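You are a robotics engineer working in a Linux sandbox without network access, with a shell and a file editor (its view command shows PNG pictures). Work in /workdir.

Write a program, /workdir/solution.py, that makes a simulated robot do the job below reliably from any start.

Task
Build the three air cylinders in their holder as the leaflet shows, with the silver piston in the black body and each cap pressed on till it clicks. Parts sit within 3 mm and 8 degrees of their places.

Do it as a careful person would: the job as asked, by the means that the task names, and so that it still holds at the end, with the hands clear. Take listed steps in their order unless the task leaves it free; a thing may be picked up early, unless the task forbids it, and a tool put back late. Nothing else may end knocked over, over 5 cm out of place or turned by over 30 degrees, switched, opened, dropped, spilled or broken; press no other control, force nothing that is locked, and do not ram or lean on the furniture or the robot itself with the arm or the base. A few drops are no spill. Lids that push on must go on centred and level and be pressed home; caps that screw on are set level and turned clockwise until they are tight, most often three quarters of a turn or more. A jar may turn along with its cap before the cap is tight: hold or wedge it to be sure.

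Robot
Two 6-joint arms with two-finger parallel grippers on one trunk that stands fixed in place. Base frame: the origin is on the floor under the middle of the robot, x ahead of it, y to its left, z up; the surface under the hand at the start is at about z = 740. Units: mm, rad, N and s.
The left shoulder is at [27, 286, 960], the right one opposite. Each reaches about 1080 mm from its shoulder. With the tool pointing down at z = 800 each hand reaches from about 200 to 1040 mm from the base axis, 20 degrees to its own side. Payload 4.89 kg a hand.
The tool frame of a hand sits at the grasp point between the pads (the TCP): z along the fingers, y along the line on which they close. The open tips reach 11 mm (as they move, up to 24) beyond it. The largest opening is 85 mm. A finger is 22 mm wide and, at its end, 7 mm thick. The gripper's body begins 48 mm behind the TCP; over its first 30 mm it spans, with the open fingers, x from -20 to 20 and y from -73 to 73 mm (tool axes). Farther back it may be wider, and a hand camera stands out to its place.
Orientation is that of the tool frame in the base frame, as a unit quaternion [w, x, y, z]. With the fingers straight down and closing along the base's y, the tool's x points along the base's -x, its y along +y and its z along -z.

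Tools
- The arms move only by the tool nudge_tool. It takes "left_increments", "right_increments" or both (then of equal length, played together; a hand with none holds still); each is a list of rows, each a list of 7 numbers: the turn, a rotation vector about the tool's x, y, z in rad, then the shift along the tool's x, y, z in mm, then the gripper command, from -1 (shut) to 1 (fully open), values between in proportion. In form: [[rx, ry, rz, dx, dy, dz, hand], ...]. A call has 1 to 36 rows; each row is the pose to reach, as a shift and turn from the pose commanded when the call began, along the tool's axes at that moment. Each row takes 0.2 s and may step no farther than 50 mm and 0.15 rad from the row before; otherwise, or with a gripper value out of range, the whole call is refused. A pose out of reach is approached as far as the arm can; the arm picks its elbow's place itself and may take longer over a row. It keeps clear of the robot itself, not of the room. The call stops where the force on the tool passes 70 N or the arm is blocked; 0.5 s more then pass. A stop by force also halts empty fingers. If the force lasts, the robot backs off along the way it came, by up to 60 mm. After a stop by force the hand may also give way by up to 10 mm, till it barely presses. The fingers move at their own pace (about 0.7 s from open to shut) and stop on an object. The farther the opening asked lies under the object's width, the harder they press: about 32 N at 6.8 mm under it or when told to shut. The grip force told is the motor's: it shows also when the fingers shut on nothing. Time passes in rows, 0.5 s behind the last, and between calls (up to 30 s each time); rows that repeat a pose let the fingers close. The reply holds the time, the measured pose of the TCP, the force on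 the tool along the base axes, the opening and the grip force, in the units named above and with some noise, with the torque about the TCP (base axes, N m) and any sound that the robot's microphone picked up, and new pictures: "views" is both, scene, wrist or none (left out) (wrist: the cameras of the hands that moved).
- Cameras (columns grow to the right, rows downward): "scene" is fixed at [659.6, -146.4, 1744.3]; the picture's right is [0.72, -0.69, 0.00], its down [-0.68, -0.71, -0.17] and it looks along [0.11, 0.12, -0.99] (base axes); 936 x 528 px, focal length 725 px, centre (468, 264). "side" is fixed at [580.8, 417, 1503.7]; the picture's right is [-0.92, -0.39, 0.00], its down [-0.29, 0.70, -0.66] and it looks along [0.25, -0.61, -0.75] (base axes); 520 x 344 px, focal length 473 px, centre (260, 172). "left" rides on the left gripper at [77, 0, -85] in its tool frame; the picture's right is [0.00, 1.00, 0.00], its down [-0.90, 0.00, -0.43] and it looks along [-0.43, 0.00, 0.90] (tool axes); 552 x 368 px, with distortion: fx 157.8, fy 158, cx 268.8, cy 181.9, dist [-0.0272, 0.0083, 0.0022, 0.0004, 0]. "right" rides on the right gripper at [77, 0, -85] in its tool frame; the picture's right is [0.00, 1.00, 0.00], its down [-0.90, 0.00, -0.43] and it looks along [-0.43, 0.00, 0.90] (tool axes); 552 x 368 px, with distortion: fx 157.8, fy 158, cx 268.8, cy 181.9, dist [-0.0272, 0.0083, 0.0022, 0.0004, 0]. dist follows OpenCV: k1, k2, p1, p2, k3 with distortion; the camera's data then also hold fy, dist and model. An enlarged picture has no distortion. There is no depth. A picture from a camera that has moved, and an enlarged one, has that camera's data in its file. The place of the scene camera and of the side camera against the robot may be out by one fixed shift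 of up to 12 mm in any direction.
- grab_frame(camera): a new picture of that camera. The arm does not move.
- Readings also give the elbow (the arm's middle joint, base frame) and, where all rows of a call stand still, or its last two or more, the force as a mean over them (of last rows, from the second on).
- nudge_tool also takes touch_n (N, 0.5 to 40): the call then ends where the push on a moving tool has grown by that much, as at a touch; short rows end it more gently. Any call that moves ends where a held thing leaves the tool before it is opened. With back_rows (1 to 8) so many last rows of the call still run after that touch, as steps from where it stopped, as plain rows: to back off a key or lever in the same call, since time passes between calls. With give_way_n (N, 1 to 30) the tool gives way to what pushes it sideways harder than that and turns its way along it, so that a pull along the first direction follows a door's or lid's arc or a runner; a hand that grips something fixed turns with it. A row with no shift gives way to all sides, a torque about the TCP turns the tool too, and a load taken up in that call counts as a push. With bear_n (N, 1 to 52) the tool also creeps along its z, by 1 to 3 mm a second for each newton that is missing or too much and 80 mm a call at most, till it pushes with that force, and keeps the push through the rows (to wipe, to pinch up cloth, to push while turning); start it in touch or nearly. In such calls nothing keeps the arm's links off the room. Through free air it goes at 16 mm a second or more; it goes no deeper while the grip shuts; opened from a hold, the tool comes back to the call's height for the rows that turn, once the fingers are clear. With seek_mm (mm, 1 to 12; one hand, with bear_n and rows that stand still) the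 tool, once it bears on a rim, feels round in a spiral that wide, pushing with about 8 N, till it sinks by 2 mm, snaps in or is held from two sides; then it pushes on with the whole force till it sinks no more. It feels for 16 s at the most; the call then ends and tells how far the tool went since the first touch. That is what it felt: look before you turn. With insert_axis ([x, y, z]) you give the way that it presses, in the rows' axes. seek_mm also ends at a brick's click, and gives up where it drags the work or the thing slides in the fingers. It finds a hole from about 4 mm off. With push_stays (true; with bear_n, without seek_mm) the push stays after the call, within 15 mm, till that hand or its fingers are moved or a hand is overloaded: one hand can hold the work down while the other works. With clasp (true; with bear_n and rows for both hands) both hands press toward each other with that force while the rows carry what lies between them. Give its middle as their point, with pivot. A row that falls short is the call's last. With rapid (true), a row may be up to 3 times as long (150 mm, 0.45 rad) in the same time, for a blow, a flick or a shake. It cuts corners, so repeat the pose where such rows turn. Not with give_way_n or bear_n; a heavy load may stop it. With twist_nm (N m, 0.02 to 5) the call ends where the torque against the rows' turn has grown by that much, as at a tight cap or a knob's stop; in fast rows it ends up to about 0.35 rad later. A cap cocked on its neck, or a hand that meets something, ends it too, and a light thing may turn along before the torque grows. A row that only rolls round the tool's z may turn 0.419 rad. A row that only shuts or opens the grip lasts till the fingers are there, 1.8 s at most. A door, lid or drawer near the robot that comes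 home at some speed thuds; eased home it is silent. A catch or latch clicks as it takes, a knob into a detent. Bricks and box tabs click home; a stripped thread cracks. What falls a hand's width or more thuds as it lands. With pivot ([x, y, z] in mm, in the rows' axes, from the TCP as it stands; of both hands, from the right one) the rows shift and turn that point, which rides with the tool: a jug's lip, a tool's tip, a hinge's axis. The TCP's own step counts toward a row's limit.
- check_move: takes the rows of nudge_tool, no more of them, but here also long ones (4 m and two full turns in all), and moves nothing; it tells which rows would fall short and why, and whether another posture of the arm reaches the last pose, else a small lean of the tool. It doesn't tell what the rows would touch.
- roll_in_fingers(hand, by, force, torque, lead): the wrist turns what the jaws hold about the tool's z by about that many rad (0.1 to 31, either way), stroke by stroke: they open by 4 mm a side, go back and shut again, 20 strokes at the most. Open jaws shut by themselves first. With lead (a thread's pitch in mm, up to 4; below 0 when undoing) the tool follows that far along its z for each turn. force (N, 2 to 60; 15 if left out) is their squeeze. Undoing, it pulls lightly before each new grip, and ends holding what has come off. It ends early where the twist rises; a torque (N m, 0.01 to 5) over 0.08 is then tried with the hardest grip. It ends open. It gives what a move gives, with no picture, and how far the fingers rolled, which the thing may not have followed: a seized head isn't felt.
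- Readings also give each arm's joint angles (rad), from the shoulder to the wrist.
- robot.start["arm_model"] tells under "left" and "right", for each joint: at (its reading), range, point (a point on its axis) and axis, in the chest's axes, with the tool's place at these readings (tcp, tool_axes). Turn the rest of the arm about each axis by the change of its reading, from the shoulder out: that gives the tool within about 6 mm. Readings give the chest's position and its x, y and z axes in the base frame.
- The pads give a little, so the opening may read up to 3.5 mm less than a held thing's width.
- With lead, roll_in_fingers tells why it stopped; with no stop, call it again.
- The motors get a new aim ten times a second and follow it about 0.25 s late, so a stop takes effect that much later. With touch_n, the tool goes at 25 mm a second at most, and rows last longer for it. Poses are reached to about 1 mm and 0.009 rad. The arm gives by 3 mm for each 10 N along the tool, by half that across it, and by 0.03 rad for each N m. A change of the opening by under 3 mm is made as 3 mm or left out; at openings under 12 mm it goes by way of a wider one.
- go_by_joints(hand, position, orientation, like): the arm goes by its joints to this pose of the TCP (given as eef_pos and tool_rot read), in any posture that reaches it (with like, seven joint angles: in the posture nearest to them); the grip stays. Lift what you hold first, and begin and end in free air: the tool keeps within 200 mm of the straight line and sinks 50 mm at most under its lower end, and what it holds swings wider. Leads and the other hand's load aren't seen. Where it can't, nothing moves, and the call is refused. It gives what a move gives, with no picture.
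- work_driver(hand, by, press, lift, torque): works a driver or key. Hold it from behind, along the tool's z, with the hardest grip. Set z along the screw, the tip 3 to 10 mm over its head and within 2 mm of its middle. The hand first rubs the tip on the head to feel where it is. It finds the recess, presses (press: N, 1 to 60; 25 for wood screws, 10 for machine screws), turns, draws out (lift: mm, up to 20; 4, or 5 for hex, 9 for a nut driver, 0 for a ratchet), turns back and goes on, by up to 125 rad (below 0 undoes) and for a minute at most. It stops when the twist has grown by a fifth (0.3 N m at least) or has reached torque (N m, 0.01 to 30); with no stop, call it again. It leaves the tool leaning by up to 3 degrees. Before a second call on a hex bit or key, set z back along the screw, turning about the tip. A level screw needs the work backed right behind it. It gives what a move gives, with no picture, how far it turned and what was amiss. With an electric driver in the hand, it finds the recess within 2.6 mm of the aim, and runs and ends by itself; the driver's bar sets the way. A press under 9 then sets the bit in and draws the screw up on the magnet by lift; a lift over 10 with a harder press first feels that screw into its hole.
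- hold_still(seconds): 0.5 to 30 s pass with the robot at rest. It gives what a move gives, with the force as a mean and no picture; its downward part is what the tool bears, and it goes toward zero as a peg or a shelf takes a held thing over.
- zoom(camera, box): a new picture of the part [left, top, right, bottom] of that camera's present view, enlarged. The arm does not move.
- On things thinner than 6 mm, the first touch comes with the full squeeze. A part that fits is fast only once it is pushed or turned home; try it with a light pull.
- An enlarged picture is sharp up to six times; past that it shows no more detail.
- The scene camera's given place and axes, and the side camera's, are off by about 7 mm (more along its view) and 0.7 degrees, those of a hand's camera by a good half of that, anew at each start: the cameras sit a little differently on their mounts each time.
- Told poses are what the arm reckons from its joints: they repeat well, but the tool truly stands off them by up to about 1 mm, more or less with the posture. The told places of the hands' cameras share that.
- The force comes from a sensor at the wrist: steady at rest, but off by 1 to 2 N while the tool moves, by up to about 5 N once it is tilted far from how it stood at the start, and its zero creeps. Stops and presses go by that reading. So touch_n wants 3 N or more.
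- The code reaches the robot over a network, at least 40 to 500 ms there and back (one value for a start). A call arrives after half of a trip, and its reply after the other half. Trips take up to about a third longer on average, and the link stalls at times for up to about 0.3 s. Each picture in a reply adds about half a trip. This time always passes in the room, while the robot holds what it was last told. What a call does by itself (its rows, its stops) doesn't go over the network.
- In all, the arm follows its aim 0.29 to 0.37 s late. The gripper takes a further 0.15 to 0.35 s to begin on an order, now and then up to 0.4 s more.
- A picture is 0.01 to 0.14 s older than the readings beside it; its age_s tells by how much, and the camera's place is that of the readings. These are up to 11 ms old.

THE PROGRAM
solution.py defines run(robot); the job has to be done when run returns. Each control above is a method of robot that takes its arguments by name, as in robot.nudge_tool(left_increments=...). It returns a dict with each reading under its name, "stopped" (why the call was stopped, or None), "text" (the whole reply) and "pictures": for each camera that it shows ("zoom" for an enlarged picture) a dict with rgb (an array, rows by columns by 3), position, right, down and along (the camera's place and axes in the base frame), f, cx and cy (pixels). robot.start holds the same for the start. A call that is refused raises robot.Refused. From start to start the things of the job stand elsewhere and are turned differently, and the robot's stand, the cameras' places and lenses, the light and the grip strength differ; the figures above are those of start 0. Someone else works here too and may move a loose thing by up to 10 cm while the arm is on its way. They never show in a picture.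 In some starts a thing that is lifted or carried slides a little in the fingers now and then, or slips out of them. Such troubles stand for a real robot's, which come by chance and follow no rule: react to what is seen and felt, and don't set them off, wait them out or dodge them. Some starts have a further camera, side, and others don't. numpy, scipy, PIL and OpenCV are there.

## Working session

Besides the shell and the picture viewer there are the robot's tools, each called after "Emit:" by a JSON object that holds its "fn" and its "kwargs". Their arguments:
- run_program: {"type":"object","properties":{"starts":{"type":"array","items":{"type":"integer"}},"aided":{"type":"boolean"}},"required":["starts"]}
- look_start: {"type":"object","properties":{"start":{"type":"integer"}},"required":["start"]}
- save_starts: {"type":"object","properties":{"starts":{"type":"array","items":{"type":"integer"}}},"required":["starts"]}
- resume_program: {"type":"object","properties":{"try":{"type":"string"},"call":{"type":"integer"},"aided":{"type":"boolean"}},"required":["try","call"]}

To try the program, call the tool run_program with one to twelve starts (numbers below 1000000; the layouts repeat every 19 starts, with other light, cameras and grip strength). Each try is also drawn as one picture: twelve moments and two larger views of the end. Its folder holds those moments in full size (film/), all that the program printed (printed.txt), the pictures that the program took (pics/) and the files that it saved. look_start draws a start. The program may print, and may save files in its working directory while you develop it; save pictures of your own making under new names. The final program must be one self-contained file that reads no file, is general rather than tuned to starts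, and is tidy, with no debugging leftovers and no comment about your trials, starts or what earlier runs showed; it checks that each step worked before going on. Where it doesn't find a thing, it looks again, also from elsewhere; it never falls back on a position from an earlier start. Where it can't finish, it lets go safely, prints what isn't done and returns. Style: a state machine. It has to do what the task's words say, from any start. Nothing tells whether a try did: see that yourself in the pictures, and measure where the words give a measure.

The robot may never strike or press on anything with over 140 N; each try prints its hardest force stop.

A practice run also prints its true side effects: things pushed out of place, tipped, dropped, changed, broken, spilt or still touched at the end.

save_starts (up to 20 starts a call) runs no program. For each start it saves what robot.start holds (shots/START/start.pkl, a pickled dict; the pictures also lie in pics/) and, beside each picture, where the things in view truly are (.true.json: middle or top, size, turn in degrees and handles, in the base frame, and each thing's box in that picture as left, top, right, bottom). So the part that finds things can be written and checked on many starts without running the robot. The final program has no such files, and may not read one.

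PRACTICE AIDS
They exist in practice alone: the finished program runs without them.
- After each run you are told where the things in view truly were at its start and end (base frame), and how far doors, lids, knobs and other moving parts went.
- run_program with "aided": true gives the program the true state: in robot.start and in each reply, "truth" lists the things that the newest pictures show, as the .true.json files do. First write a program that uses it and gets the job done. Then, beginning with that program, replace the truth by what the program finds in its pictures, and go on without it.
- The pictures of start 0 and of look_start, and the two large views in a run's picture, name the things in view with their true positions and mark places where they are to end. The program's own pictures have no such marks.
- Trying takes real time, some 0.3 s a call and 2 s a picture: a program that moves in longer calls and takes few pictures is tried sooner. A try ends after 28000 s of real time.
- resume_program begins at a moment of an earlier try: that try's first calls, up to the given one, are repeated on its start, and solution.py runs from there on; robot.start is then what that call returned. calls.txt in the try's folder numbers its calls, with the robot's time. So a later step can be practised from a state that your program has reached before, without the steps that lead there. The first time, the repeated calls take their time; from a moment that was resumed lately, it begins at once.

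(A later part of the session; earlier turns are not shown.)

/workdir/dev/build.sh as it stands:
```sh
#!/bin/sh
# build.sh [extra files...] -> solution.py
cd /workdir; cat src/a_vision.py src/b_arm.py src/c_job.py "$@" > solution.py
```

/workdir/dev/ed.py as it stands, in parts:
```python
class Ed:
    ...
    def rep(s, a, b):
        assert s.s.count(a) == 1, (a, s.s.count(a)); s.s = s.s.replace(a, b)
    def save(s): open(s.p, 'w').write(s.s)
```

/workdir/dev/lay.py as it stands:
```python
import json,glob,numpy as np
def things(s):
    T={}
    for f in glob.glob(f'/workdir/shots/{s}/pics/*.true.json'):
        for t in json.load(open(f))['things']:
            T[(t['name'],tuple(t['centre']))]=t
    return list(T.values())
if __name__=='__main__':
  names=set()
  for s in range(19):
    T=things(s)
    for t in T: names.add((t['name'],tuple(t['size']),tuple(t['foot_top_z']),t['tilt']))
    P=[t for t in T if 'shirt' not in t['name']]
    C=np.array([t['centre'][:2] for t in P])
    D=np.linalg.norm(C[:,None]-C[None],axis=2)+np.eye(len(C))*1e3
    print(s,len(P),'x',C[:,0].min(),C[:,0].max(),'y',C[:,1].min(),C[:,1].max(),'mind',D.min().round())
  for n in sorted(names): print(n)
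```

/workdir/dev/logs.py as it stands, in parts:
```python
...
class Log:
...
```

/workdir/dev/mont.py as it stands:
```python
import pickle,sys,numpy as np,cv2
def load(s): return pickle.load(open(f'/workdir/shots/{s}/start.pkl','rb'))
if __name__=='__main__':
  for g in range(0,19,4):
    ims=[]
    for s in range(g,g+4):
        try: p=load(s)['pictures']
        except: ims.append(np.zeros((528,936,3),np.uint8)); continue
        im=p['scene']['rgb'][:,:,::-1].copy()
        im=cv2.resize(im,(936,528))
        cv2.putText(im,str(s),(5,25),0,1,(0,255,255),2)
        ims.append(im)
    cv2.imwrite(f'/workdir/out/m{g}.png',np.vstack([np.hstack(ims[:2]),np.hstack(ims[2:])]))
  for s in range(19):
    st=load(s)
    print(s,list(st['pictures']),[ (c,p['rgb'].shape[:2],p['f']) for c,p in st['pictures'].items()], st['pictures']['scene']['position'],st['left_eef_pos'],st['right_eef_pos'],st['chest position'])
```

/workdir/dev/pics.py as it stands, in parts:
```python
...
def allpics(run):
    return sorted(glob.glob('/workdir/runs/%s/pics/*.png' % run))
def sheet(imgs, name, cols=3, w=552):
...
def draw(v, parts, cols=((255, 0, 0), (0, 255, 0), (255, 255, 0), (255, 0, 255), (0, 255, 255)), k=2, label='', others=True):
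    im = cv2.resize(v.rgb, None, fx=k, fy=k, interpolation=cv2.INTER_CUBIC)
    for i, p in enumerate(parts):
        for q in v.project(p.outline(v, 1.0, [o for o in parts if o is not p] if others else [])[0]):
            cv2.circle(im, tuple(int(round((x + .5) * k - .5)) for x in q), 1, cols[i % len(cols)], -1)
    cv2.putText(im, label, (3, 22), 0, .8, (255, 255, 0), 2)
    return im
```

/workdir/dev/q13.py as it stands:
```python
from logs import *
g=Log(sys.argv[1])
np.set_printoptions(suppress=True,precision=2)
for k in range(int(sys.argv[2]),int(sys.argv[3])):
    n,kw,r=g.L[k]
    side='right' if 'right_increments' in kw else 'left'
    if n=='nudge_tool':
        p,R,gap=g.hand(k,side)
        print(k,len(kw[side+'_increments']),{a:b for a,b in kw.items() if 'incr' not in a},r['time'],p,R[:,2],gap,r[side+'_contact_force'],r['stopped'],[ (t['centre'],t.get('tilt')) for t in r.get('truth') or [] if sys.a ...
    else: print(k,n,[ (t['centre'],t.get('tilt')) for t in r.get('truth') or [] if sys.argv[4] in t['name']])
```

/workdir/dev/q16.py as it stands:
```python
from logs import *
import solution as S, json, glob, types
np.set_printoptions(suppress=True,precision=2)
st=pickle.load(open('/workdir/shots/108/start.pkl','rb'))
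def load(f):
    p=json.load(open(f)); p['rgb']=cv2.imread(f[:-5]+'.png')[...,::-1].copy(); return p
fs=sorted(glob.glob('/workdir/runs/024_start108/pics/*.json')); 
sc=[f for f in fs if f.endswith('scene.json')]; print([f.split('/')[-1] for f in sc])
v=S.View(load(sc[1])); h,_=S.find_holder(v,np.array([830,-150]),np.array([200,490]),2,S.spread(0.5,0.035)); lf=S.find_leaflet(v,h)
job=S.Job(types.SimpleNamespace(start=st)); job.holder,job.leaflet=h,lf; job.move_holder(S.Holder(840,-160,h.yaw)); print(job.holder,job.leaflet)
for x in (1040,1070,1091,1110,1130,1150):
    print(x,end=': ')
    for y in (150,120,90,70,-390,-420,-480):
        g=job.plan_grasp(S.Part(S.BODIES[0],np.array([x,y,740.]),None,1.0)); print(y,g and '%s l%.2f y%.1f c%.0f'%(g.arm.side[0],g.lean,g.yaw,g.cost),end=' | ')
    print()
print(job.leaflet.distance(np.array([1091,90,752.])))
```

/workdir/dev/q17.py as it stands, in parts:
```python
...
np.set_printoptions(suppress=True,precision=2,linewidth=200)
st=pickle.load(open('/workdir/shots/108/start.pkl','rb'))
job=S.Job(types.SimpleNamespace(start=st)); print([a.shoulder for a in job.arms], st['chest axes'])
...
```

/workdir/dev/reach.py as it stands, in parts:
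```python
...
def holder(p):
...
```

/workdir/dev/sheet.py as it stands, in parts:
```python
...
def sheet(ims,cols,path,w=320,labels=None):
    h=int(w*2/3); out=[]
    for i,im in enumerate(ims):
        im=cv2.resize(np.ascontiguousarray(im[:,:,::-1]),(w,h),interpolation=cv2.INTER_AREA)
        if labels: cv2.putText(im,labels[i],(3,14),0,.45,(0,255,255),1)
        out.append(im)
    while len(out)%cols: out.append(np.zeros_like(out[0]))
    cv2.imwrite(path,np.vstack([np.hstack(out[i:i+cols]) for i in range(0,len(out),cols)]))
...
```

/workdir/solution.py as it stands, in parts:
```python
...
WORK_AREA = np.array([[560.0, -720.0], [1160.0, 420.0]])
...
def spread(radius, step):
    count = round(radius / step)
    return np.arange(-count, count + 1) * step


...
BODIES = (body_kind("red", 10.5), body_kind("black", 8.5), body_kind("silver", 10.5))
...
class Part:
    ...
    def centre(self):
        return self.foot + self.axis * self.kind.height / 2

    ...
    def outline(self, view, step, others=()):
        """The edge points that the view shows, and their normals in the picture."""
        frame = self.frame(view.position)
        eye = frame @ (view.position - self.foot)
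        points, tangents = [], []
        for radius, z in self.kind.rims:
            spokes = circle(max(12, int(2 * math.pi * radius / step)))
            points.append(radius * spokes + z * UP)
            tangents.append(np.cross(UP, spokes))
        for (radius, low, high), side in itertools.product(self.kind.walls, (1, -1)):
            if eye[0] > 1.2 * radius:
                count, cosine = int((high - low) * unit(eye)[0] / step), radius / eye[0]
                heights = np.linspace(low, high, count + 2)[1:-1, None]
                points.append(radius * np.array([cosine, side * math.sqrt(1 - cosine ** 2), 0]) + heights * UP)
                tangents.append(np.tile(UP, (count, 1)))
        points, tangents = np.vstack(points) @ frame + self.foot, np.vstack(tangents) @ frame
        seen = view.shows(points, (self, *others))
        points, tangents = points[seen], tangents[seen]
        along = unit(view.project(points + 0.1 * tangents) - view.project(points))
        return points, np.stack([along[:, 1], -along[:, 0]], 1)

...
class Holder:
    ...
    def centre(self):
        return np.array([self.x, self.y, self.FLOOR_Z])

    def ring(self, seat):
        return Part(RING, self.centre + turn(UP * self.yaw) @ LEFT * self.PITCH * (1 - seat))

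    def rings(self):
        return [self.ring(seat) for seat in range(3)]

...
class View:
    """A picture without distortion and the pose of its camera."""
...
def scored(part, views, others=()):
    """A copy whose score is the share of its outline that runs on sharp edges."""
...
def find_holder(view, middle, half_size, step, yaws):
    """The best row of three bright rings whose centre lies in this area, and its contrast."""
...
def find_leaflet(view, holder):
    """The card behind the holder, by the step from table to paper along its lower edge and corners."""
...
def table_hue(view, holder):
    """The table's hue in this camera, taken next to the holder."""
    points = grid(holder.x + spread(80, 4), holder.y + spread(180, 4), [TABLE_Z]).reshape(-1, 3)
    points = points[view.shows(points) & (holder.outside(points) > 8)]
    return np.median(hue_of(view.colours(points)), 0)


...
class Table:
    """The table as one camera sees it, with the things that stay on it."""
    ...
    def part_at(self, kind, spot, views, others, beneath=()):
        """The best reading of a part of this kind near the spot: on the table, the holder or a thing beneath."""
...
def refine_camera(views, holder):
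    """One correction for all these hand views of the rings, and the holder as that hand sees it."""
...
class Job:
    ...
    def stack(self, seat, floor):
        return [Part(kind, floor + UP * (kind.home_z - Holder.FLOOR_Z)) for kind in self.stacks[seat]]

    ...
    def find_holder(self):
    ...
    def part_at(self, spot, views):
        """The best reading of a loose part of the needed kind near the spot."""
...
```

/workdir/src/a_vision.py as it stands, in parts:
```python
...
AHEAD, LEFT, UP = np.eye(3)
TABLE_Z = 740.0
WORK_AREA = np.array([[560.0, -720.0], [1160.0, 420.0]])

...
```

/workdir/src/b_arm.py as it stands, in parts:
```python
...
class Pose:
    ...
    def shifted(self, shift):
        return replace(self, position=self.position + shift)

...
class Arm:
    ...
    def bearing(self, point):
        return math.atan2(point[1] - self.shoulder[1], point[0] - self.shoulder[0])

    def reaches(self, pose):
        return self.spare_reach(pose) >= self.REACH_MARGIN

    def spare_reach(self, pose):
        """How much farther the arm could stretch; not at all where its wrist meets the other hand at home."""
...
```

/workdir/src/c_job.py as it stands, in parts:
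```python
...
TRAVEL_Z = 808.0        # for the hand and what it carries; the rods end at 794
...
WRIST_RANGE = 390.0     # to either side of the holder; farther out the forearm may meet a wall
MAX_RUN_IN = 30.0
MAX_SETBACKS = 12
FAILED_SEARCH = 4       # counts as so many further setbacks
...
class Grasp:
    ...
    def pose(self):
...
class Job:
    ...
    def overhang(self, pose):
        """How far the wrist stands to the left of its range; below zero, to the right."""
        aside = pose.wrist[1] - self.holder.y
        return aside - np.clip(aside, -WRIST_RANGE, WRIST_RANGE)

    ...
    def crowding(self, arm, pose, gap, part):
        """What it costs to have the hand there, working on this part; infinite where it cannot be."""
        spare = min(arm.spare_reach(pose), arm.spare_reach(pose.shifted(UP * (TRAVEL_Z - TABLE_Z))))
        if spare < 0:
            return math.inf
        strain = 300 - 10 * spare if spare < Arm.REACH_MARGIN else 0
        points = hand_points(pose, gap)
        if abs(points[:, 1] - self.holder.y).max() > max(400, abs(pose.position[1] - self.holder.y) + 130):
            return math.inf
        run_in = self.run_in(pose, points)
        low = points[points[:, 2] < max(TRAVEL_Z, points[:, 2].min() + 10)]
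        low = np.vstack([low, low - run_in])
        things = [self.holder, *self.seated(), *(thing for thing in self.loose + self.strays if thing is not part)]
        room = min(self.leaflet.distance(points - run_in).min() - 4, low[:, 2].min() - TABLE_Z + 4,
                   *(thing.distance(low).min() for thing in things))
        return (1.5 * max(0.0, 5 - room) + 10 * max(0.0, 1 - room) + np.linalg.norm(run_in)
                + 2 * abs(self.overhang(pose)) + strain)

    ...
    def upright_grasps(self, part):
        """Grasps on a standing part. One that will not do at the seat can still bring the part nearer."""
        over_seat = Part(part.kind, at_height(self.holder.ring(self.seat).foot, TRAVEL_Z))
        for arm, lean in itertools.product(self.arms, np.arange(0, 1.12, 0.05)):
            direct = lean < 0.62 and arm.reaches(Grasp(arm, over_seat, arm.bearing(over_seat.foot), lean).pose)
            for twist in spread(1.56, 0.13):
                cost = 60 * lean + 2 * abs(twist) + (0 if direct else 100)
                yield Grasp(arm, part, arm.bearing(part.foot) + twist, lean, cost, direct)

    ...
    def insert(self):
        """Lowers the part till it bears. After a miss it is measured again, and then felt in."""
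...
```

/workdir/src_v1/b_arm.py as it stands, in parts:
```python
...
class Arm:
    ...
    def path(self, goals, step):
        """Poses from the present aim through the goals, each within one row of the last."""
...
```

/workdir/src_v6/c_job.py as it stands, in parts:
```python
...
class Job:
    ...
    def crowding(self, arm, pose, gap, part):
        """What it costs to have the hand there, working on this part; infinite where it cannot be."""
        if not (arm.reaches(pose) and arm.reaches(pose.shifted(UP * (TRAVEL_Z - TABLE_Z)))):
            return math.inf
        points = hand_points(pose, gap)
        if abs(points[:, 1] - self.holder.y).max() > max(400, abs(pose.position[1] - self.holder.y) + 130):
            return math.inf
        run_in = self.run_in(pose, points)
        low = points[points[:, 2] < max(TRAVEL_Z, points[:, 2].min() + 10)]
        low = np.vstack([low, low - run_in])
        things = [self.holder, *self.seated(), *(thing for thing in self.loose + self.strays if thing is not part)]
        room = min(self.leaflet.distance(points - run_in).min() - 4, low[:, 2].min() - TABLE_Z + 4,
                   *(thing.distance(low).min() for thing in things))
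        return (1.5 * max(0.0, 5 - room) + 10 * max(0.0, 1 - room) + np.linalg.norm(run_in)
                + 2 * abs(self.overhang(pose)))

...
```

Emit:
{"fn": "resume_program", "kwargs": {"try": "024_start108", "call": 51, "aided": true}}

```text
start 108: the program ran to its end; ended at 373 s after 104 calls; force stops 0; side effects: none; picture: runs/026_start108/film.png
truly, at the start (base frame, mm): red cylinder body middle [992.0, 96.0, 752.0], turned 21.0 degrees; black piston middle [904.0, -152.0, 760.0], turned -136.0 degrees; return spring middle [843.0, 65.0, 748.0], turned 31.0 degrees; black cylinder body middle [718.0, 136.0, 752.0], turned 43.0 degrees; silver piston middle [780.0, 41.0, 760.0], turned -60.0 degrees; return spring middle [780.0, -486.0, 748.0], turned 85.0 degrees; silver cylinder body middle [729.0, -177.0, 752.0], turned 26.0 degrees; black piston middle [833.0, -327.0, 760.0], turned -149.0 degrees; return spring middle [823.0, 14.0, 748.0], turned -81.0 degrees; blue cylinder cap middle [887.0, 130.0, 747.0], turned -77.0 degrees; blue cylinder cap middle [763.0, -544.0, 747.0], turned -31.0 degrees; blue cylinder cap middle [754.0, -76.0, 747.0], turned -86.0 degrees; folded teal t-shirt middle [796.0, 399.0, 792.0], turned -90.0 degrees; folded teal t-shirt middle [804.0, 399.0, 771.0], turned -89.0 degrees; folded teal t-shirt middle [792.0, 404.0, 750.0], turned -91.0 degrees
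truly, at the end (base frame, mm): red cylinder body middle [1091.0, 90.0, 752.0], turned 27.0 degrees; black piston middle [904.0, -152.0, 760.0], turned -136.0 degrees; return spring middle [843.0, 65.0, 748.0], turned 31.0 degrees; black cylinder body middle [718.0, 136.0, 752.0], turned 43.0 degrees; silver piston middle [780.0, 41.0, 760.0], turned -60.0 degrees; return spring middle [780.0, -486.0, 748.0], turned 85.0 degrees; silver cylinder body middle [729.0, -177.0, 752.0], turned 26.0 degrees; black piston middle [833.0, -327.0, 760.0], turned -149.0 degrees; return spring middle [823.0, 14.0, 748.0], turned -81.0 degrees; blue cylinder cap middle [887.0, 130.0, 747.0], turned -77.0 degrees; blue cylinder cap middle [763.0, -544.0, 747.0], turned -31.0 degrees; blue cylinder cap middle [754.0, -76.0, 747.0], turned -86.0 degrees; folded teal t-shirt middle [798.0, 398.0, 792.0], turned -90.0 degrees
  114 #2 red body0 find_holder 
  154 #3 red body0 calibrate [([4.0, -0.6, 0.7], [839.4, -159.5]), ([-1.5, -0.0, 5.2], [840.1, -160.3])]
  159 #24 red body0 survey rbo:0.95 | strays 
  174 #42 red body0 search rbo:0.95 | strays 
  182 #44 red body0 search rbo:0.95 | strays 
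  193 #46 red body0 search rbo:0.95 | strays 
  201 #48 red body0 search rbo:0.95 | strays 
  207 #50 red body0 search rbo:0.95 | strays 
  215 #52 red body0 search rbo:0.95 | strays 
  222 #54 red body0 search rbo:0.95 | strays 
  236 #56 red body0 search rbo:0.95 | strays 
  248 #59 red body0 search rbo:0.95 | strays 
  269 #61 red body0 search rbo:0.95 | strays 
  273 #64 red body0 search rbo:0.95 | strays 
  285 #66 red body0 search rbo:0.93 | strays 
  304 #69 red body0 locate left lean 0.95 yaw -0.31 cost 480 [1091.   91.  752.] rbo:0.94 -> PICK
      #75 ['the left forearm leant on something, up to 45 N', 'hardest press of base, trunk or arm so far: 31 N']
  316 #73 red body0 pick gap 52.5
Setback in pick: the fingers met something on their way to the red body
      #76 ['the left forearm leant on something, up to 44 N', 'hardest press of base, trunk or arm so far: 31 N']
  318 #76 red body0 recover 
      #77 ['hardest press of base, trunk or arm so far: 31 N']
      #78 ['hardest press of base, trunk or arm so far: 31 N']
  324 #77 red body0 survey rbo:0.94 | strays [920. 352.]
      #96 ['hardest press of base, trunk or arm so far: 31 N']
      #98 ['hardest press of base, trunk or arm so far: 31 N']
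  344 #96 red body0 locate left lean 0.50 yaw 1.48 cost 33 [920. 352. 750.] uth:0.00 -> CHOOSE
      #100 ['hardest press of base, trunk or arm so far: 31 N']
  352 #100 red body0 search rbo:0.93 | strays [920. 352.]
Setback in choose: no red body is within sight and reach
      #102 ['hardest press of base, trunk or arm so far: 31 N']
  367 #102 red body0 recover 
  367 #103 red body0 skip 
      #103 ['hardest press of base, trunk or arm so far: 31 N']
      #104 ['hardest press of base, trunk or arm so far: 31 N']
  372 #103  finish 
Not done: red body of the left cylinder.
wall 599 cpu 136
```

```bash
cd /workdir/dev; python3 q13.py 026_start108 73 77 shirt | cut -c1-250; python3 -c "
from logs import *
g=Log('026_start108'); print(g.L[75][2]['left_elbow'], g.L[75][2]['left_joint angles']); print([ (t['name'],t['centre'],t.get('size')) for t in g.L[74][2]['truth']+g.L[2][2]['truth'] if 'shirt' in t['name']])"
```

```text
73 6 {} 313.1 [1078.2   96.1  813.6] [ 0.78 -0.25 -0.58] 52.5 [0.8, -2.3, 0.7] None [([804.0, 399.0, 771.0], 0), ([796.0, 399.0, 792.0], 0), ([792.0, 404.0, 750.0], 0)]
74 zoom [([804.0, 399.0, 771.0], 0), ([796.0, 399.0, 792.0], 0), ([792.0, 404.0, 750.0], 0)]
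75 10 {'touch_n': 4} 316.2 [1079.8   93.7  789.7] [ 0.79 -0.25 -0.57] 52.5 [0.8, -2.4, 0.5] None [([805.0, 399.0, 763.0], 1), ([798.0, 395.0, 788.0], 8), ([792.0, 404.0, 745.0], 1)]
76 4 {} 317.8 [1078.8   95.1  832.8] [ 0.77 -0.24 -0.59] 52.5 [1.0, -2.2, 0.1] None [([805.0, 399.0, 771.0], 0), ([798.0, 398.0, 791.0], 0), ([792.0, 404.0, 750.0], 0)]
[478.1, 346.8, 940.0] [0.155, 1.618, 0.0, 0.201, 2.78, 1.447, -0.086]
[('folded teal t-shirt', [804.0, 399.0, 771.0], [215.0, 244.0, 21.0]), ('folded teal t-shirt', [796.0, 399.0, 792.0], [215.0, 244.0, 21.0]), ('folded teal t-shirt', [792.0, 404.0, 750.0], [215.0, 244.0, 21.0]), ('folded teal t-shirt', [796.0, 399.0, 792.0], [215.0, 244.0, 21.0])]
```

```bash
cd /workdir; cp src_v6/b_arm.py src/b_arm.py; cat > /tmp/e.py <<'EOF'
import sys; sys.path.insert(0,'dev')
from ed import Ed
e=Ed('a_vision.py')
e.rep("[1160.0, 420.0]","[1140.0, 420.0]")
e.save()
e=Ed('c_job.py')
e.rep("""        spare = min(arm.spare_reach(pose), arm.spare_reach(pose.shifted(UP * (TRAVEL_Z - TABLE_Z))))
        if spare < 0:
            return math.inf
        strain = 300 - 10 * spare if spare < Arm.REACH_MARGIN else 0
""","""        if not (arm.reaches(pose) and arm.reaches(pose.shifted(UP * (TRAVEL_Z - TABLE_Z)))):
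            return math.inf
""")
e.rep("+ 2 * abs(self.overhang(pose)) + strain)","+ 2 * abs(self.overhang(pose)))")
e.rep("np.arange(0, 1.12, 0.05)","np.arange(0, MAX_FETCH_LEAN, 0.05)")
e.rep("direct = lean < 0.62 and arm.reaches(Grasp(arm, over_seat, arm.bearing(over_seat.foot), lean).pose)",
"""at_seat = Grasp(arm, over_seat, arm.bearing(over_seat.foot), lean).pose
            direct = lean < MAX_INSERT_LEAN and arm.reaches(at_seat)""")
e.rep("MAX_RUN_IN = 30.0\n","MAX_INSERT_LEAN = 0.62\nMAX_FETCH_LEAN = 0.77   # with more, the forearm comes too close to what lies beside the work\nMAX_RUN_IN = 30.0\n")
e.save()
EOF
python3 /tmp/e.py; sh dev/build.sh; diff <(cat src_v6/a_vision.py src_v6/b_arm.py src_v6/c_job.py) solution.py; cd dev; python3 q16.py | tail -7 | cut -c1-130 | head -3; head -12 mock.py | cut -c1-160; tail -8 mock.py | cut -c1-160
```

```text
22c22
< WORK_AREA = np.array([[560.0, -720.0], [1100.0, 420.0]])
---
> WORK_AREA = np.array([[560.0, -720.0], [1140.0, 420.0]])
974a975,976
> MAX_INSERT_LEAN = 0.62
> MAX_FETCH_LEAN = 0.77   # with more, the forearm comes too close to what lies beside the work
1005a1008
>     direct: bool = False    # whether the part can go to its seat in this grasp
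1330c1333
<         """Grasps with which the same arm can also bring the part over its seat."""
---
>         """Grasps on a standing part. One that will not do at the seat can still bring the part nearer."""
1332,1335c1335,1340
<         for arm, lean in itertools.product(self.arms, np.arange(0, 0.62, 0.05)):
<             if arm.reaches(Grasp(arm, over_seat, arm.bearing(over_seat.foot), lean).pose):
<                 for twist in spread(1.56, 0.13):
<                     yield Grasp(arm, part, arm.bearing(part.foot) + twist, lean, 60 * lean + 2 * abs(twist))
---
>         for arm, lean in itertools.product(self.arms, np.arange(0, MAX_FETCH_LEAN, 0.05)):
>             at_seat = Grasp(arm, over_seat, arm.bearing(over_seat.foot), lean).pose
>             direct = lean < MAX_INSERT_LEAN and arm.reaches(at_seat)
>             for twist in spread(1.56, 0.13):
>                 cost = 60 * lean + 2 * abs(twist) + (0 if direct else 100)
>                 yield Grasp(arm, part, arm.bearing(part.foot) + twist, lean, cost, direct)
1405c1410
<         yaw, lean = arm.bearing(middle), np.interp(middle[0], [880, 1050], [0, 0.5])
---
>         yaw, lean = arm.bearing(middle), np.interp(middle[0], [880, 1135], [0, 0.75])
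1456c1461
<         return State.ALIGN if planned.stands and planned.kind is self.kind else State.SET_DOWN
---
>         return State.ALIGN if grasp.direct and planned.kind is self.kind else State.SET_DOWN
1040: 150 l l0.50 y-0.3 c30 | 120 l l0.50 y-0.3 c30 | 90 l l0.55 y-0.3 c33 | 70 l l0.60 y-0.3 c36 | -390 r l0.50 y0.8 c414 | -420 
1070: 150 l l0.65 y-0.3 c139 | 120 l l0.70 y-0.3 c142 | 90 None | 70 None | -390 r l0.55 y0.7 c671 | -420 r l0.50 y0.5 c503 | -480
1091: 150 None | 120 None | 90 None | 70 None | -390 r l0.60 y0.4 c845 | -420 r l0.60 y0.4 c558 | -480 r l0.60 y0.3 c271 | 
import sys,math,time,numpy as np,cv2
sys.path[:0]=['/workdir','/workdir/dev']
from scipy.spatial.transform import Rotation as Rot
from mont import load
from lay import things
import solution as S
UP=np.array([0,0,1.])
NAME={'black cylinder body':'black body','red cylinder body':'red body','silver cylinder body':'silver body','return spring':'spring','blue cylinder cap':'cap',
K={k.name:k for _,k in S.STEPS}
COL={'red':(235,35,20),'black':(28,24,22),'silver':(185,150,125),'wire':(200,185,165),'blue':(55,85,140)}
def solids(k):
    if k is S.RING: return [(20.58,26.98,0,8.2)]
                if stop: break
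            if bear_n and bear_n>20 and a['held'] and not s.blocked(a['held'][0]) and a['held'][0].foot[2]<775: text.append('heard: snap'); s.snapped.append(1)
        s.time+=.7; r=dict(stopped=stop,text='\n'.join(text+['stopped: '+stop]*(stop not in(None,'touch')) if stop else text) or 'time',time=s.time,pictures={})
        for k,a in s.a.items(): q=Rot.from_matrix(a['R']).as_quat().round(3); r.update({k+'_eef_pos':a['p'].tolist(),k+'_tool_rot':[q[3],*q[:3]],k+'_finger_gap'
        return r
if __name__=='__main__':
    m=Mock(int(sys.argv[1]),eval(sys.argv[2]) if len(sys.argv)>2 else ()); S.run(m)
    print('RESULT',[[p.kind.name for p in st] for st in m.stack],len(m.snapped))
```

```bash
cd /workdir/dev; (timeout 200 python3 mock.py 3 > /tmp/mock.txt 2>&1 &); cat > q18.py <<'EOF'
from logs import *
import solution as S, glob
cv2.setNumThreads(1)
out=[]
for f in sorted(glob.glob('/workdir/shots/*/start.pkl'))[:45]:
    v=S.View(pickle.load(open(f,'rb'))['pictures']['scene'])
    h,c=S.find_holder(v,S.WORK_AREA.mean(0),np.ptp(S.WORK_AREA,axis=0)/2-70,2,S.spread(0.5,0.035)); out.append('%s:%.0f,%.0f/%.1f'%(f.split('/')[-2],h.x,h.y,c))
print(' '.join(out))
EOF
timeout 120 python3 q18.py; sleep 100; tail -3 /tmp/mock.txt | cut -c1-250
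```

```text
0:832,-150/1.0 1:840,-14/1.0 10:828,-104/1.1 108:840,-166/1.0 11:854,-146/1.0 12:842,-160/1.0 13:844,-164/1.0 14:846,-108/1.1 15:832,-54/1.1 16:846,-56/1.0 17:828,-118/1.0 18:846,-54/1.0 2:848,-68/1.1 3:850,-106/1.1 4:860,-74/0.9 5:838,-168/1.1 51:830,-158/1.1 6:850,-70/1.0 62:838,-170/1.1 66:824,-58/1.0 68:844,-164/1.0 7:842,-2/1.0 8:826,-158/1.0 9:836,-58/1.0
```

```bash
cd /workdir; cat /tmp/mock.txt | head; pkill -f mock.py; sh dev/build.sh; awk 'length>120' solution.py; md5sum solution.py; rm -rf src_v7; cp -r src src_v7
```

```text
fb157dd693d876043f474b31a0f9714a  solution.py
```

Emit:
{"fn": "run_program", "kwargs": {"starts": [110,111,112,113,114,115]}}

```text
start 110: the program ran to its end; ended at 466 s after 246 calls; force stops 0; side effects: none; picture: runs/027_start110/film.png
truly, at the start (base frame, mm): red cylinder body middle [734.0, 84.0, 752.0], turned 22.0 degrees; black piston middle [697.0, -114.0, 760.0], turned 27.0 degrees; return spring middle [658.0, 113.0, 748.0], turned -36.0 degrees; black cylinder body middle [777.0, -96.0, 752.0], turned 123.0 degrees; silver piston middle [976.0, 260.0, 760.0], turned -37.0 degrees; return spring middle [890.0, -90.0, 748.0], turned -113.0 degrees; silver cylinder body middle [901.0, -10.0, 752.0], turned 129.0 degrees; black piston middle [859.0, -272.0, 760.0], turned 81.0 degrees; return spring middle [891.0, -189.0, 748.0], turned -111.0 degrees; blue cylinder cap middle [763.0, -172.0, 747.0], turned -174.0 degrees; blue cylinder cap middle [781.0, -277.0, 747.0], turned -58.0 degrees; blue cylinder cap middle [645.0, 56.0, 747.0], turned 134.0 degrees; folded teal t-shirt middle [796.0, 499.0, 792.0], turned -90.0 degrees; folded teal t-shirt middle [804.0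, 499.0, 771.0], turned -89.0 degrees; folded teal t-shirt middle [792.0, 504.0, 750.0], turned -91.0 degrees
truly, at the end (base frame, mm): red cylinder body middle [840.0, 10.0, 762.0], turned 59.0 degrees; black piston middle [840.0, -130.0, 774.0], turned 24.0 degrees; return spring middle [841.0, 10.0, 768.0], turned -36.0 degrees; black cylinder body middle [839.0, -60.0, 762.0], turned 130.0 degrees; silver piston middle [840.0, -60.0, 774.0], turned -59.0 degrees; return spring middle [840.0, -129.0, 768.0], turned -80.0 degrees; silver cylinder body middle [840.0, -130.0, 762.0], turned 141.0 degrees; black piston middle [840.0, 9.0, 774.0], turned 100.0 degrees; return spring middle [839.0, -61.0, 768.0], turned -90.0 degrees; blue cylinder cap middle [839.0, -60.0, 779.0], turned -169.0 degrees; blue cylinder cap middle [840.0, -130.0, 779.0], turned -47.0 degrees; blue cylinder cap middle [840.0, 10.0, 779.0], turned 123.0 degrees
All three cylinders are built, and each cap clicked.

start 111: the program ran to its end; ended at 484 s after 243 calls; force stops 0; side effects: none; picture: runs/027_start111/film.png
truly, at the start (base frame, mm): red cylinder body middle [770.0, -85.0, 752.0], turned 143.0 degrees; black piston middle [907.0, -57.0, 760.0], turned -154.0 degrees; return spring middle [694.0, -79.0, 748.0], turned 87.0 degrees; black cylinder body middle [835.0, 150.0, 752.0], turned 69.0 degrees; silver piston middle [898.0, 21.0, 760.0], turned 117.0 degrees; return spring middle [804.0, -191.0, 748.0], turned -146.0 degrees; silver cylinder body middle [766.0, -10.0, 752.0], turned -136.0 degrees; black piston middle [893.0, -164.0, 760.0], turned -29.0 degrees; return spring middle [623.0, -37.0, 748.0], turned 132.0 degrees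; blue cylinder cap middle [714.0, 73.0, 747.0], turned 139.0 degrees; blue cylinder cap middle [678.0, -245.0, 747.0], turned 173.0 degrees; blue cylinder cap middle [750.0, -227.0, 747.0], turned -25.0 degrees; folded teal t-shirt middle [796.0, 499.0, 792.0], turned -90.0 degrees; folded teal t-shirt middle [803.0, 499.0, 771.0], turned -89.0 degrees; folded teal t-shirt middle [791.0, 504.0, 750.0], turned -91.0 degrees
truly, at the end (base frame, mm): red cylinder body middle [839.0, 10.0, 762.0], turned -177.0 degrees; black piston middle [839.0, -130.0, 774.0], turned -156.0 degrees; return spring middle [840.0, -60.0, 768.0], turned 89.0 degrees; black cylinder body middle [840.0, -60.0, 762.0], turned 57.0 degrees; silver piston middle [840.0, -60.0, 774.0], turned 112.0 degrees; return spring middle [839.0, -130.0, 768.0], turned -155.0 degrees; silver cylinder body middle [839.0, -130.0, 762.0], turned -146.0 degrees; black piston middle [839.0, 11.0, 774.0], turned -18.0 degrees; return spring middle [840.0, 11.0, 768.0], turned 140.0 degrees; blue cylinder cap middle [840.0, -60.0, 779.0], turned 129.0 degrees; blue cylinder cap middle [839.0, -130.0, 779.0], turned 179.0 degrees; blue cylinder cap middle [839.0, 10.0, 779.0], turned -13.0 degrees
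All three cylinders are built, and each cap clicked.

start 112: the program ran to its end; ended at 1359 s after 604 calls; force stops 0; side effects: none; picture: runs/027_start112/film.png
truly, at the start (base frame, mm): red cylinder body middle [859.0, 108.0, 752.0], turned -165.0 degrees; black piston middle [683.0, -111.0, 760.0], turned 82.0 degrees; return spring middle [1024.0, 174.0, 748.0], turned 173.0 degrees; black cylinder body middle [753.0, -6.0, 752.0], turned -153.0 degrees; silver piston middle [1010.0, 118.0, 760.0], turned 138.0 degrees; return spring middle [685.0, -396.0, 748.0], turned -105.0 degrees; silver cylinder body middle [767.0, -158.0, 752.0], turned 56.0 degrees; black piston middle [848.0, -470.0, 760.0], turned 152.0 degrees; return spring middle [814.0, -387.0, 748.0], turned 125.0 degrees; blue cylinder cap middle [687.0, -167.0, 747.0], turned 175.0 degrees; blue cylinder cap middle [903.0, -273.0, 747.0], turned -103.0 degrees; blue cylinder cap middle [754.0, 124.0, 747.0], turned 5.0 degrees; folded teal t-shirt middle [796.0, 449.0, 792.0], turned -90.0 degrees; folded teal t-shirt middle [804.0, 449.0, 771.0], turned -89.0 degrees; folded teal t-shirt middle [792.0, 454.0, 750.0], turned -91.0 degrees
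truly, at the end (base frame, mm): red cylinder body middle [840.0, -41.0, 762.0], turned -177.0 degrees; black piston middle [840.0, -42.0, 774.0], turned 96.0 degrees; return spring middle [1024.0, 174.0, 748.0], turned 173.0 degrees; black cylinder body middle [840.0, -111.0, 762.0], turned -146.0 degrees; silver piston middle [840.0, -111.0, 774.0], turned 137.0 degrees; return spring middle [840.0, -41.0, 768.0], turned -84.0 degrees; silver cylinder body middle [840.0, -180.0, 763.0], turned 52.0 degrees; black piston middle [843.0, -233.0, 753.0], turned 178.0 degrees; return spring middle [840.0, -111.0, 768.0], turned 139.0 degrees; blue cylinder cap middle [687.0, -167.0, 747.0], turned 175.0 degrees; blue cylinder cap middle [840.0, -111.0, 779.0], turned -90.0 degrees; blue cylinder cap middle [840.0, -41.0, 779.0], turned -8.0 degrees
Setback in align: stopped in row 4 (right hand): the held thing left the tool; the commanded pose is now the measured one
Setback in align: stopped in row 15 (right hand): the held thing left the tool; the commanded pose is now the measured one
Setback in align: stopped in row 5 (right hand): the held thing left the tool; the commanded pose is now the measured one
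Setback in choose: no black piston is within sight and reach
Setback in choose: no black piston is within sight and reach
Setback in choose: no black piston is within sight and reach
Not done: black piston of the right cylinder.
Not done: spring of the right cylinder.
Not done: cap of the right cylinder.

start 113: the program ran to its end; ended at 493 s after 247 calls; force stops 0; side effects: none; picture: runs/027_start113/film.png
truly, at the start (base frame, mm): red cylinder body middle [813.0, 202.0, 752.0], turned -53.0 degrees; black piston middle [735.0, -191.0, 760.0], turned -46.0 degrees; return spring middle [829.0, 118.0, 748.0], turned 99.0 degrees; black cylinder body middle [959.0, 242.0, 752.0], turned 20.0 degrees; silver piston middle [748.0, 227.0, 760.0], turned -178.0 degrees; return spring middle [876.0, -390.0, 748.0], turned -173.0 degrees; silver cylinder body middle [851.0, -259.0, 752.0], turned -178.0 degrees; black piston middle [666.0, -332.0, 760.0], turned 154.0 degrees; return spring middle [685.0, -66.0, 748.0], turned -21.0 degrees; blue cylinder cap middle [678.0, 156.0, 747.0], turned -160.0 degrees; blue cylinder cap middle [915.0, -333.0, 747.0], turned 21.0 degrees; blue cylinder cap middle [770.0, -51.0, 747.0], turned -123.0 degrees; folded teal t-shirt middle [796.0, 499.0, 792.0], turned -90.0 degrees; folded teal t-shirt middle [804.0, 499.0, 771.0], turned -89.0 degrees; folded teal t-shirt middle [792.0, 504.0, 750.0], turned -91.0 degrees
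truly, at the end (base frame, mm): red cylinder body middle [840.0, 10.0, 762.0], turned -64.0 degrees; black piston middle [840.0, -130.0, 774.0], turned -45.0 degrees; return spring middle [840.0, -130.0, 768.0], turned 94.0 degrees; black cylinder body middle [839.0, -60.0, 762.0], turned 0.0 degrees; silver piston middle [840.0, -60.0, 774.0], turned 166.0 degrees; return spring middle [840.0, 10.0, 768.0], turned -157.0 degrees; silver cylinder body middle [839.0, -130.0, 762.0], turned -170.0 degrees; black piston middle [840.0, 11.0, 774.0], turned 174.0 degrees; return spring middle [840.0, -61.0, 768.0], turned -26.0 degrees; blue cylinder cap middle [839.0, -60.0, 779.0], turned -178.0 degrees; blue cylinder cap middle [839.0, -130.0, 779.0], turned 14.0 degrees; blue cylinder cap middle [840.0, 10.0, 779.0], turned -122.0 degrees
All three cylinders are built, and each cap clicked.

start 114: the program ran to its end; ended at 596 s after 273 calls; force stops 0; side effects: none; picture: runs/027_start114/film.png
truly, at the start (base frame, mm): red cylinder body middle [851.0, 107.0, 752.0], turned -11.0 degrees; black piston middle [968.0, 110.0, 760.0], turned -115.0 degrees; return spring middle [671.0, -85.0, 748.0], turned 172.0 degrees; black cylinder body middle [862.0, 34.0, 752.0], turned 92.0 degrees; silver piston middle [647.0, -187.0, 760.0], turned 137.0 degrees; return spring middle [871.0, -445.0, 748.0], turned 61.0 degrees; silver cylinder body middle [913.0, -159.0, 752.0], turned 136.0 degrees; black piston middle [670.0, -145.0, 760.0], turned 53.0 degrees; return spring middle [728.0, -143.0, 748.0], turned 128.0 degrees; blue cylinder cap middle [932.0, -40.0, 747.0], turned 69.0 degrees; blue cylinder cap middle [726.0,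 -288.0, 747.0], turned 116.0 degrees; blue cylinder cap middle [780.0, -115.0, 747.0], turned 106.0 degrees; folded teal t-shirt middle [796.0, 399.0, 792.0], turned -90.0 degrees; folded teal t-shirt middle [804.0, 399.0, 771.0], turned -89.0 degrees; folded teal t-shirt middle [792.0, 404.0, 750.0], turned -91.0 degrees
truly, at the end (base frame, mm): red cylinder body middle [839.0, -90.0, 762.0], turned -21.0 degrees; black piston middle [839.0, -230.0, 774.0], turned -150.0 degrees; return spring middle [839.0, -230.0, 768.0], turned 156.0 degrees; black cylinder body middle [840.0, -160.0, 762.0], turned 82.0 degrees; silver piston middle [840.0, -159.0, 774.0], turned 135.0 degrees; return spring middle [839.0, -90.0, 768.0], turned 99.0 degrees; silver cylinder body middle [839.0, -230.0, 762.0], turned 133.0 degrees; black piston middle [839.0, -90.0, 774.0], turned 54.0 degrees; return spring middle [840.0, -160.0, 768.0], turned 129.0 degrees; blue cylinder cap middle [839.0, -230.0, 779.0], turned 59.0 degrees; blue cylinder cap middle [839.0, -90.0, 779.0], turned 128.0 degrees; blue cylinder cap middle [840.0, -160.0, 779.0], turned 117.0 degrees; folded teal t-shirt middle [796.0, 399.0, 792.0], turned -90.0 degrees
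Setback in align: the black piston has turned too far in the fingers
All three cylinders are built, and each cap clicked.

start 115: the program ran to its end; ended at 543 s after 295 calls; force stops 0; side effects: none; picture: runs/027_start115/film.png
truly, at the start (base frame, mm): red cylinder body middle [684.0, -90.0, 752.0], turned -11.0 degrees; black piston middle [709.0, 100.0, 760.0], turned 23.0 degrees; return spring middle [760.0, 202.0, 748.0], turned 125.0 degrees; black cylinder body middle [868.0, 229.0, 752.0], turned -58.0 degrees; silver piston middle [638.0, 172.0, 760.0], turned 142.0 degrees; return spring middle [743.0, -67.0, 748.0], turned 151.0 degrees; silver cylinder body middle [907.0, -91.0, 752.0], turned -131.0 degrees; black piston middle [680.0, 47.0, 760.0], turned -123.0 degrees; return spring middle [874.0, -184.0, 748.0], turned -8.0 degrees; blue cylinder cap middle [895.0, 41.0, 747.0], turned 18.0 degrees; blue cylinder cap middle [822.0, -281.0, 747.0], turned 163.0 degrees; blue cylinder cap middle [827.0, -199.0, 747.0], turned 85.0 degrees; folded teal t-shirt middle [796.0, 549.0, 792.0], turned -90.0 degrees; folded teal t-shirt middle [804.0, 549.0, 771.0], turned -89.0 degrees; folded teal t-shirt middle [792.0, 554.0, 750.0], turned -91.0 degrees
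truly, at the end (base frame, mm): red cylinder body middle [841.0, 60.0, 762.0], turned 6.0 degrees; black piston middle [841.0, 59.0, 774.0], turned 27.0 degrees; return spring middle [841.0, -11.0, 768.0], turned 116.0 degrees; black cylinder body middle [840.0, -11.0, 762.0], turned -73.0 degrees; silver piston middle [840.0, -11.0, 774.0], turned 136.0 degrees; return spring middle [841.0, 59.0, 768.0], turned 151.0 degrees; silver cylinder body middle [840.0, -79.0, 762.0], turned -133.0 degrees; black piston middle [839.0, -80.0, 774.0], turned -86.0 degrees; return spring middle [840.0, -79.0, 768.0], turned -17.0 degrees; blue cylinder cap middle [840.0, -79.0, 779.0], turned -17.0 degrees; blue cylinder cap middle [840.0, -11.0, 779.0], turned -180.0 degrees; blue cylinder cap middle [841.0, 60.0, 779.0], turned 107.0 degrees
Setback in align: stopped in row 11 (right hand): the held thing left the tool; the commanded pose is now the measured one
All three cylinders are built, and each cap clicked.
```

```bash
cd /workdir; cat > dev/clean.py <<'EOF'
from logs import *
import solution as S, json, glob, types
np.set_printoptions(suppress=True,precision=2,linewidth=200)
class Clean:
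    def __init__(s,run):
        s.d='/workdir/runs/%s/pics/'%run; s.fs=sorted(f for f in glob.glob(s.d+'*.json') if 'true' not in f)
        st=pickle.load(open('/workdir/shots/108/start.pkl','rb')); s.job=S.Job(types.SimpleNamespace(start=st)); s.arm=s.job.arms[0]
        s.meta=[(int(f.split('/')[-1][:3]),f,json.load(open(f))) for f in s.fs]
        v=S.View(s.load([m for m in s.meta if m[1].endswith('scene.json')][1])); h0,_=S.find_holder(v,S.WORK_AREA.mean(0),np.ptp(S.WORK_AREA,axis=0)/2-70,2,S.spread(0.5,0.035)); lf=S.find_leaflet(v,h0)
        hs=[m for m in s.meta if m[0]>0 and m[2]['position'][2]<1200][:10]; s.cal={}
        for side,ms in (('left',hs[:5]),('right',hs[5:])):
            views=[s.view(m,None,85) for m in ms]; c,h=S.refine_camera(views,S.find_holder(views[0],h0.centre[:2],(45,45),1,[h0.yaw])[0])
            s.cal[side]=(c,h,np.median([S.table_hue(v,h) for v in views],0))
        s.holder=h; s.shift=h.centre-h0.centre; s.leaflet=S.replace(lf,x=lf.x+s.shift[0],y=lf.y+s.shift[1])
    def load(s,m):
        return dict(m[2],rgb=cv2.imread(m[1][:-5]+'.png')[...,::-1].copy())
    def view(s,m,side,gap):
        v=S.View(s.load(m),s.cal[side][0] if side else np.zeros(6)); R=v.told_axes@s.arm.camera_axes.T
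        v.hand=(v.told_position-R@s.arm.camera_offset,R,gap); return v
    def table(s,side): c,h,u=s.cal[side]; return S.Table(u,h,s.leaflet)
    def aim(s,m,z=750):
        p=m[2]; R=np.stack([p['right'],p['down'],p['along']],1); r=R@[(276-p['cx'])/p['f'],(184-p['cy'])/p['f'],1]; return np.array(p['position'])+r*(z-p['position'][2])/r[2]
EOF
cat > dev/q19.py <<'EOF'
from clean import *
g=Clean('027_start112'); print(g.holder)
ms=[m for m in g.meta if 200<m[0] and m[2]['position'][2]<1000 and np.linalg.norm(g.aim(m)[:2]-[843,-233])<30]
print([(m[0],g.aim(m)[:2].round().tolist(),int(m[2]['position'][2])) for m in ms])
seated=[S.Part(S.BODIES[i],g.holder.ring(i).foot) for i in range(3)]; others=[*g.holder.rings(),*seated]; ims=[]
for a,b in zip(ms,ms[1:]):
    if b[0]-a[0]!=2 or len(ims)>=4: continue
    vs=[g.view(m,'right',22) for m in (a,b)]; p=g.table('right').part_at(S.BLACK_PISTON,g.aim(a),vs,others)
    print(a[0],p.centre,np.degrees(p.tilt),p.axis,p.score,S.scored(p,vs,others).score); ims+=[draw(v,[p]) for v in vs]
if not ims: ims=[cv2.resize(g.load(m)['rgb'],None,fx=2,fy=2) for m in ms[:4]]
sheet(ims,'a',2,700)
EOF
sh dev/build.sh; cd dev; timeout 200 python3 q19.py
```

```text
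Holder(x=np.float64(839.9183265614815), y=np.float64(-110.31841855811477), yaw=np.float64(0.0026978156438060242))
[(256, [839.0, -245.0], 919), (258, [838.0, -243.0], 918), (369, [839.0, -245.0], 919), (371, [838.0, -243.0], 919), (441, [839.0, -245.0], 919), (443, [839.0, -243.0], 919), (519, [839.0, -245.0], 919), (521, [839.0, -243.0], 919)]
256 [ 840.87 -236.56  758.98] 54.89429600389727 [-0.2   0.79  0.58] 0.5215005325213027 0.5215005325213027
369 [ 840.83 -236.04  759.99] 55.168033906404105 [-0.16  0.81  0.57] 0.5238364518859494 0.5601419485513122
```

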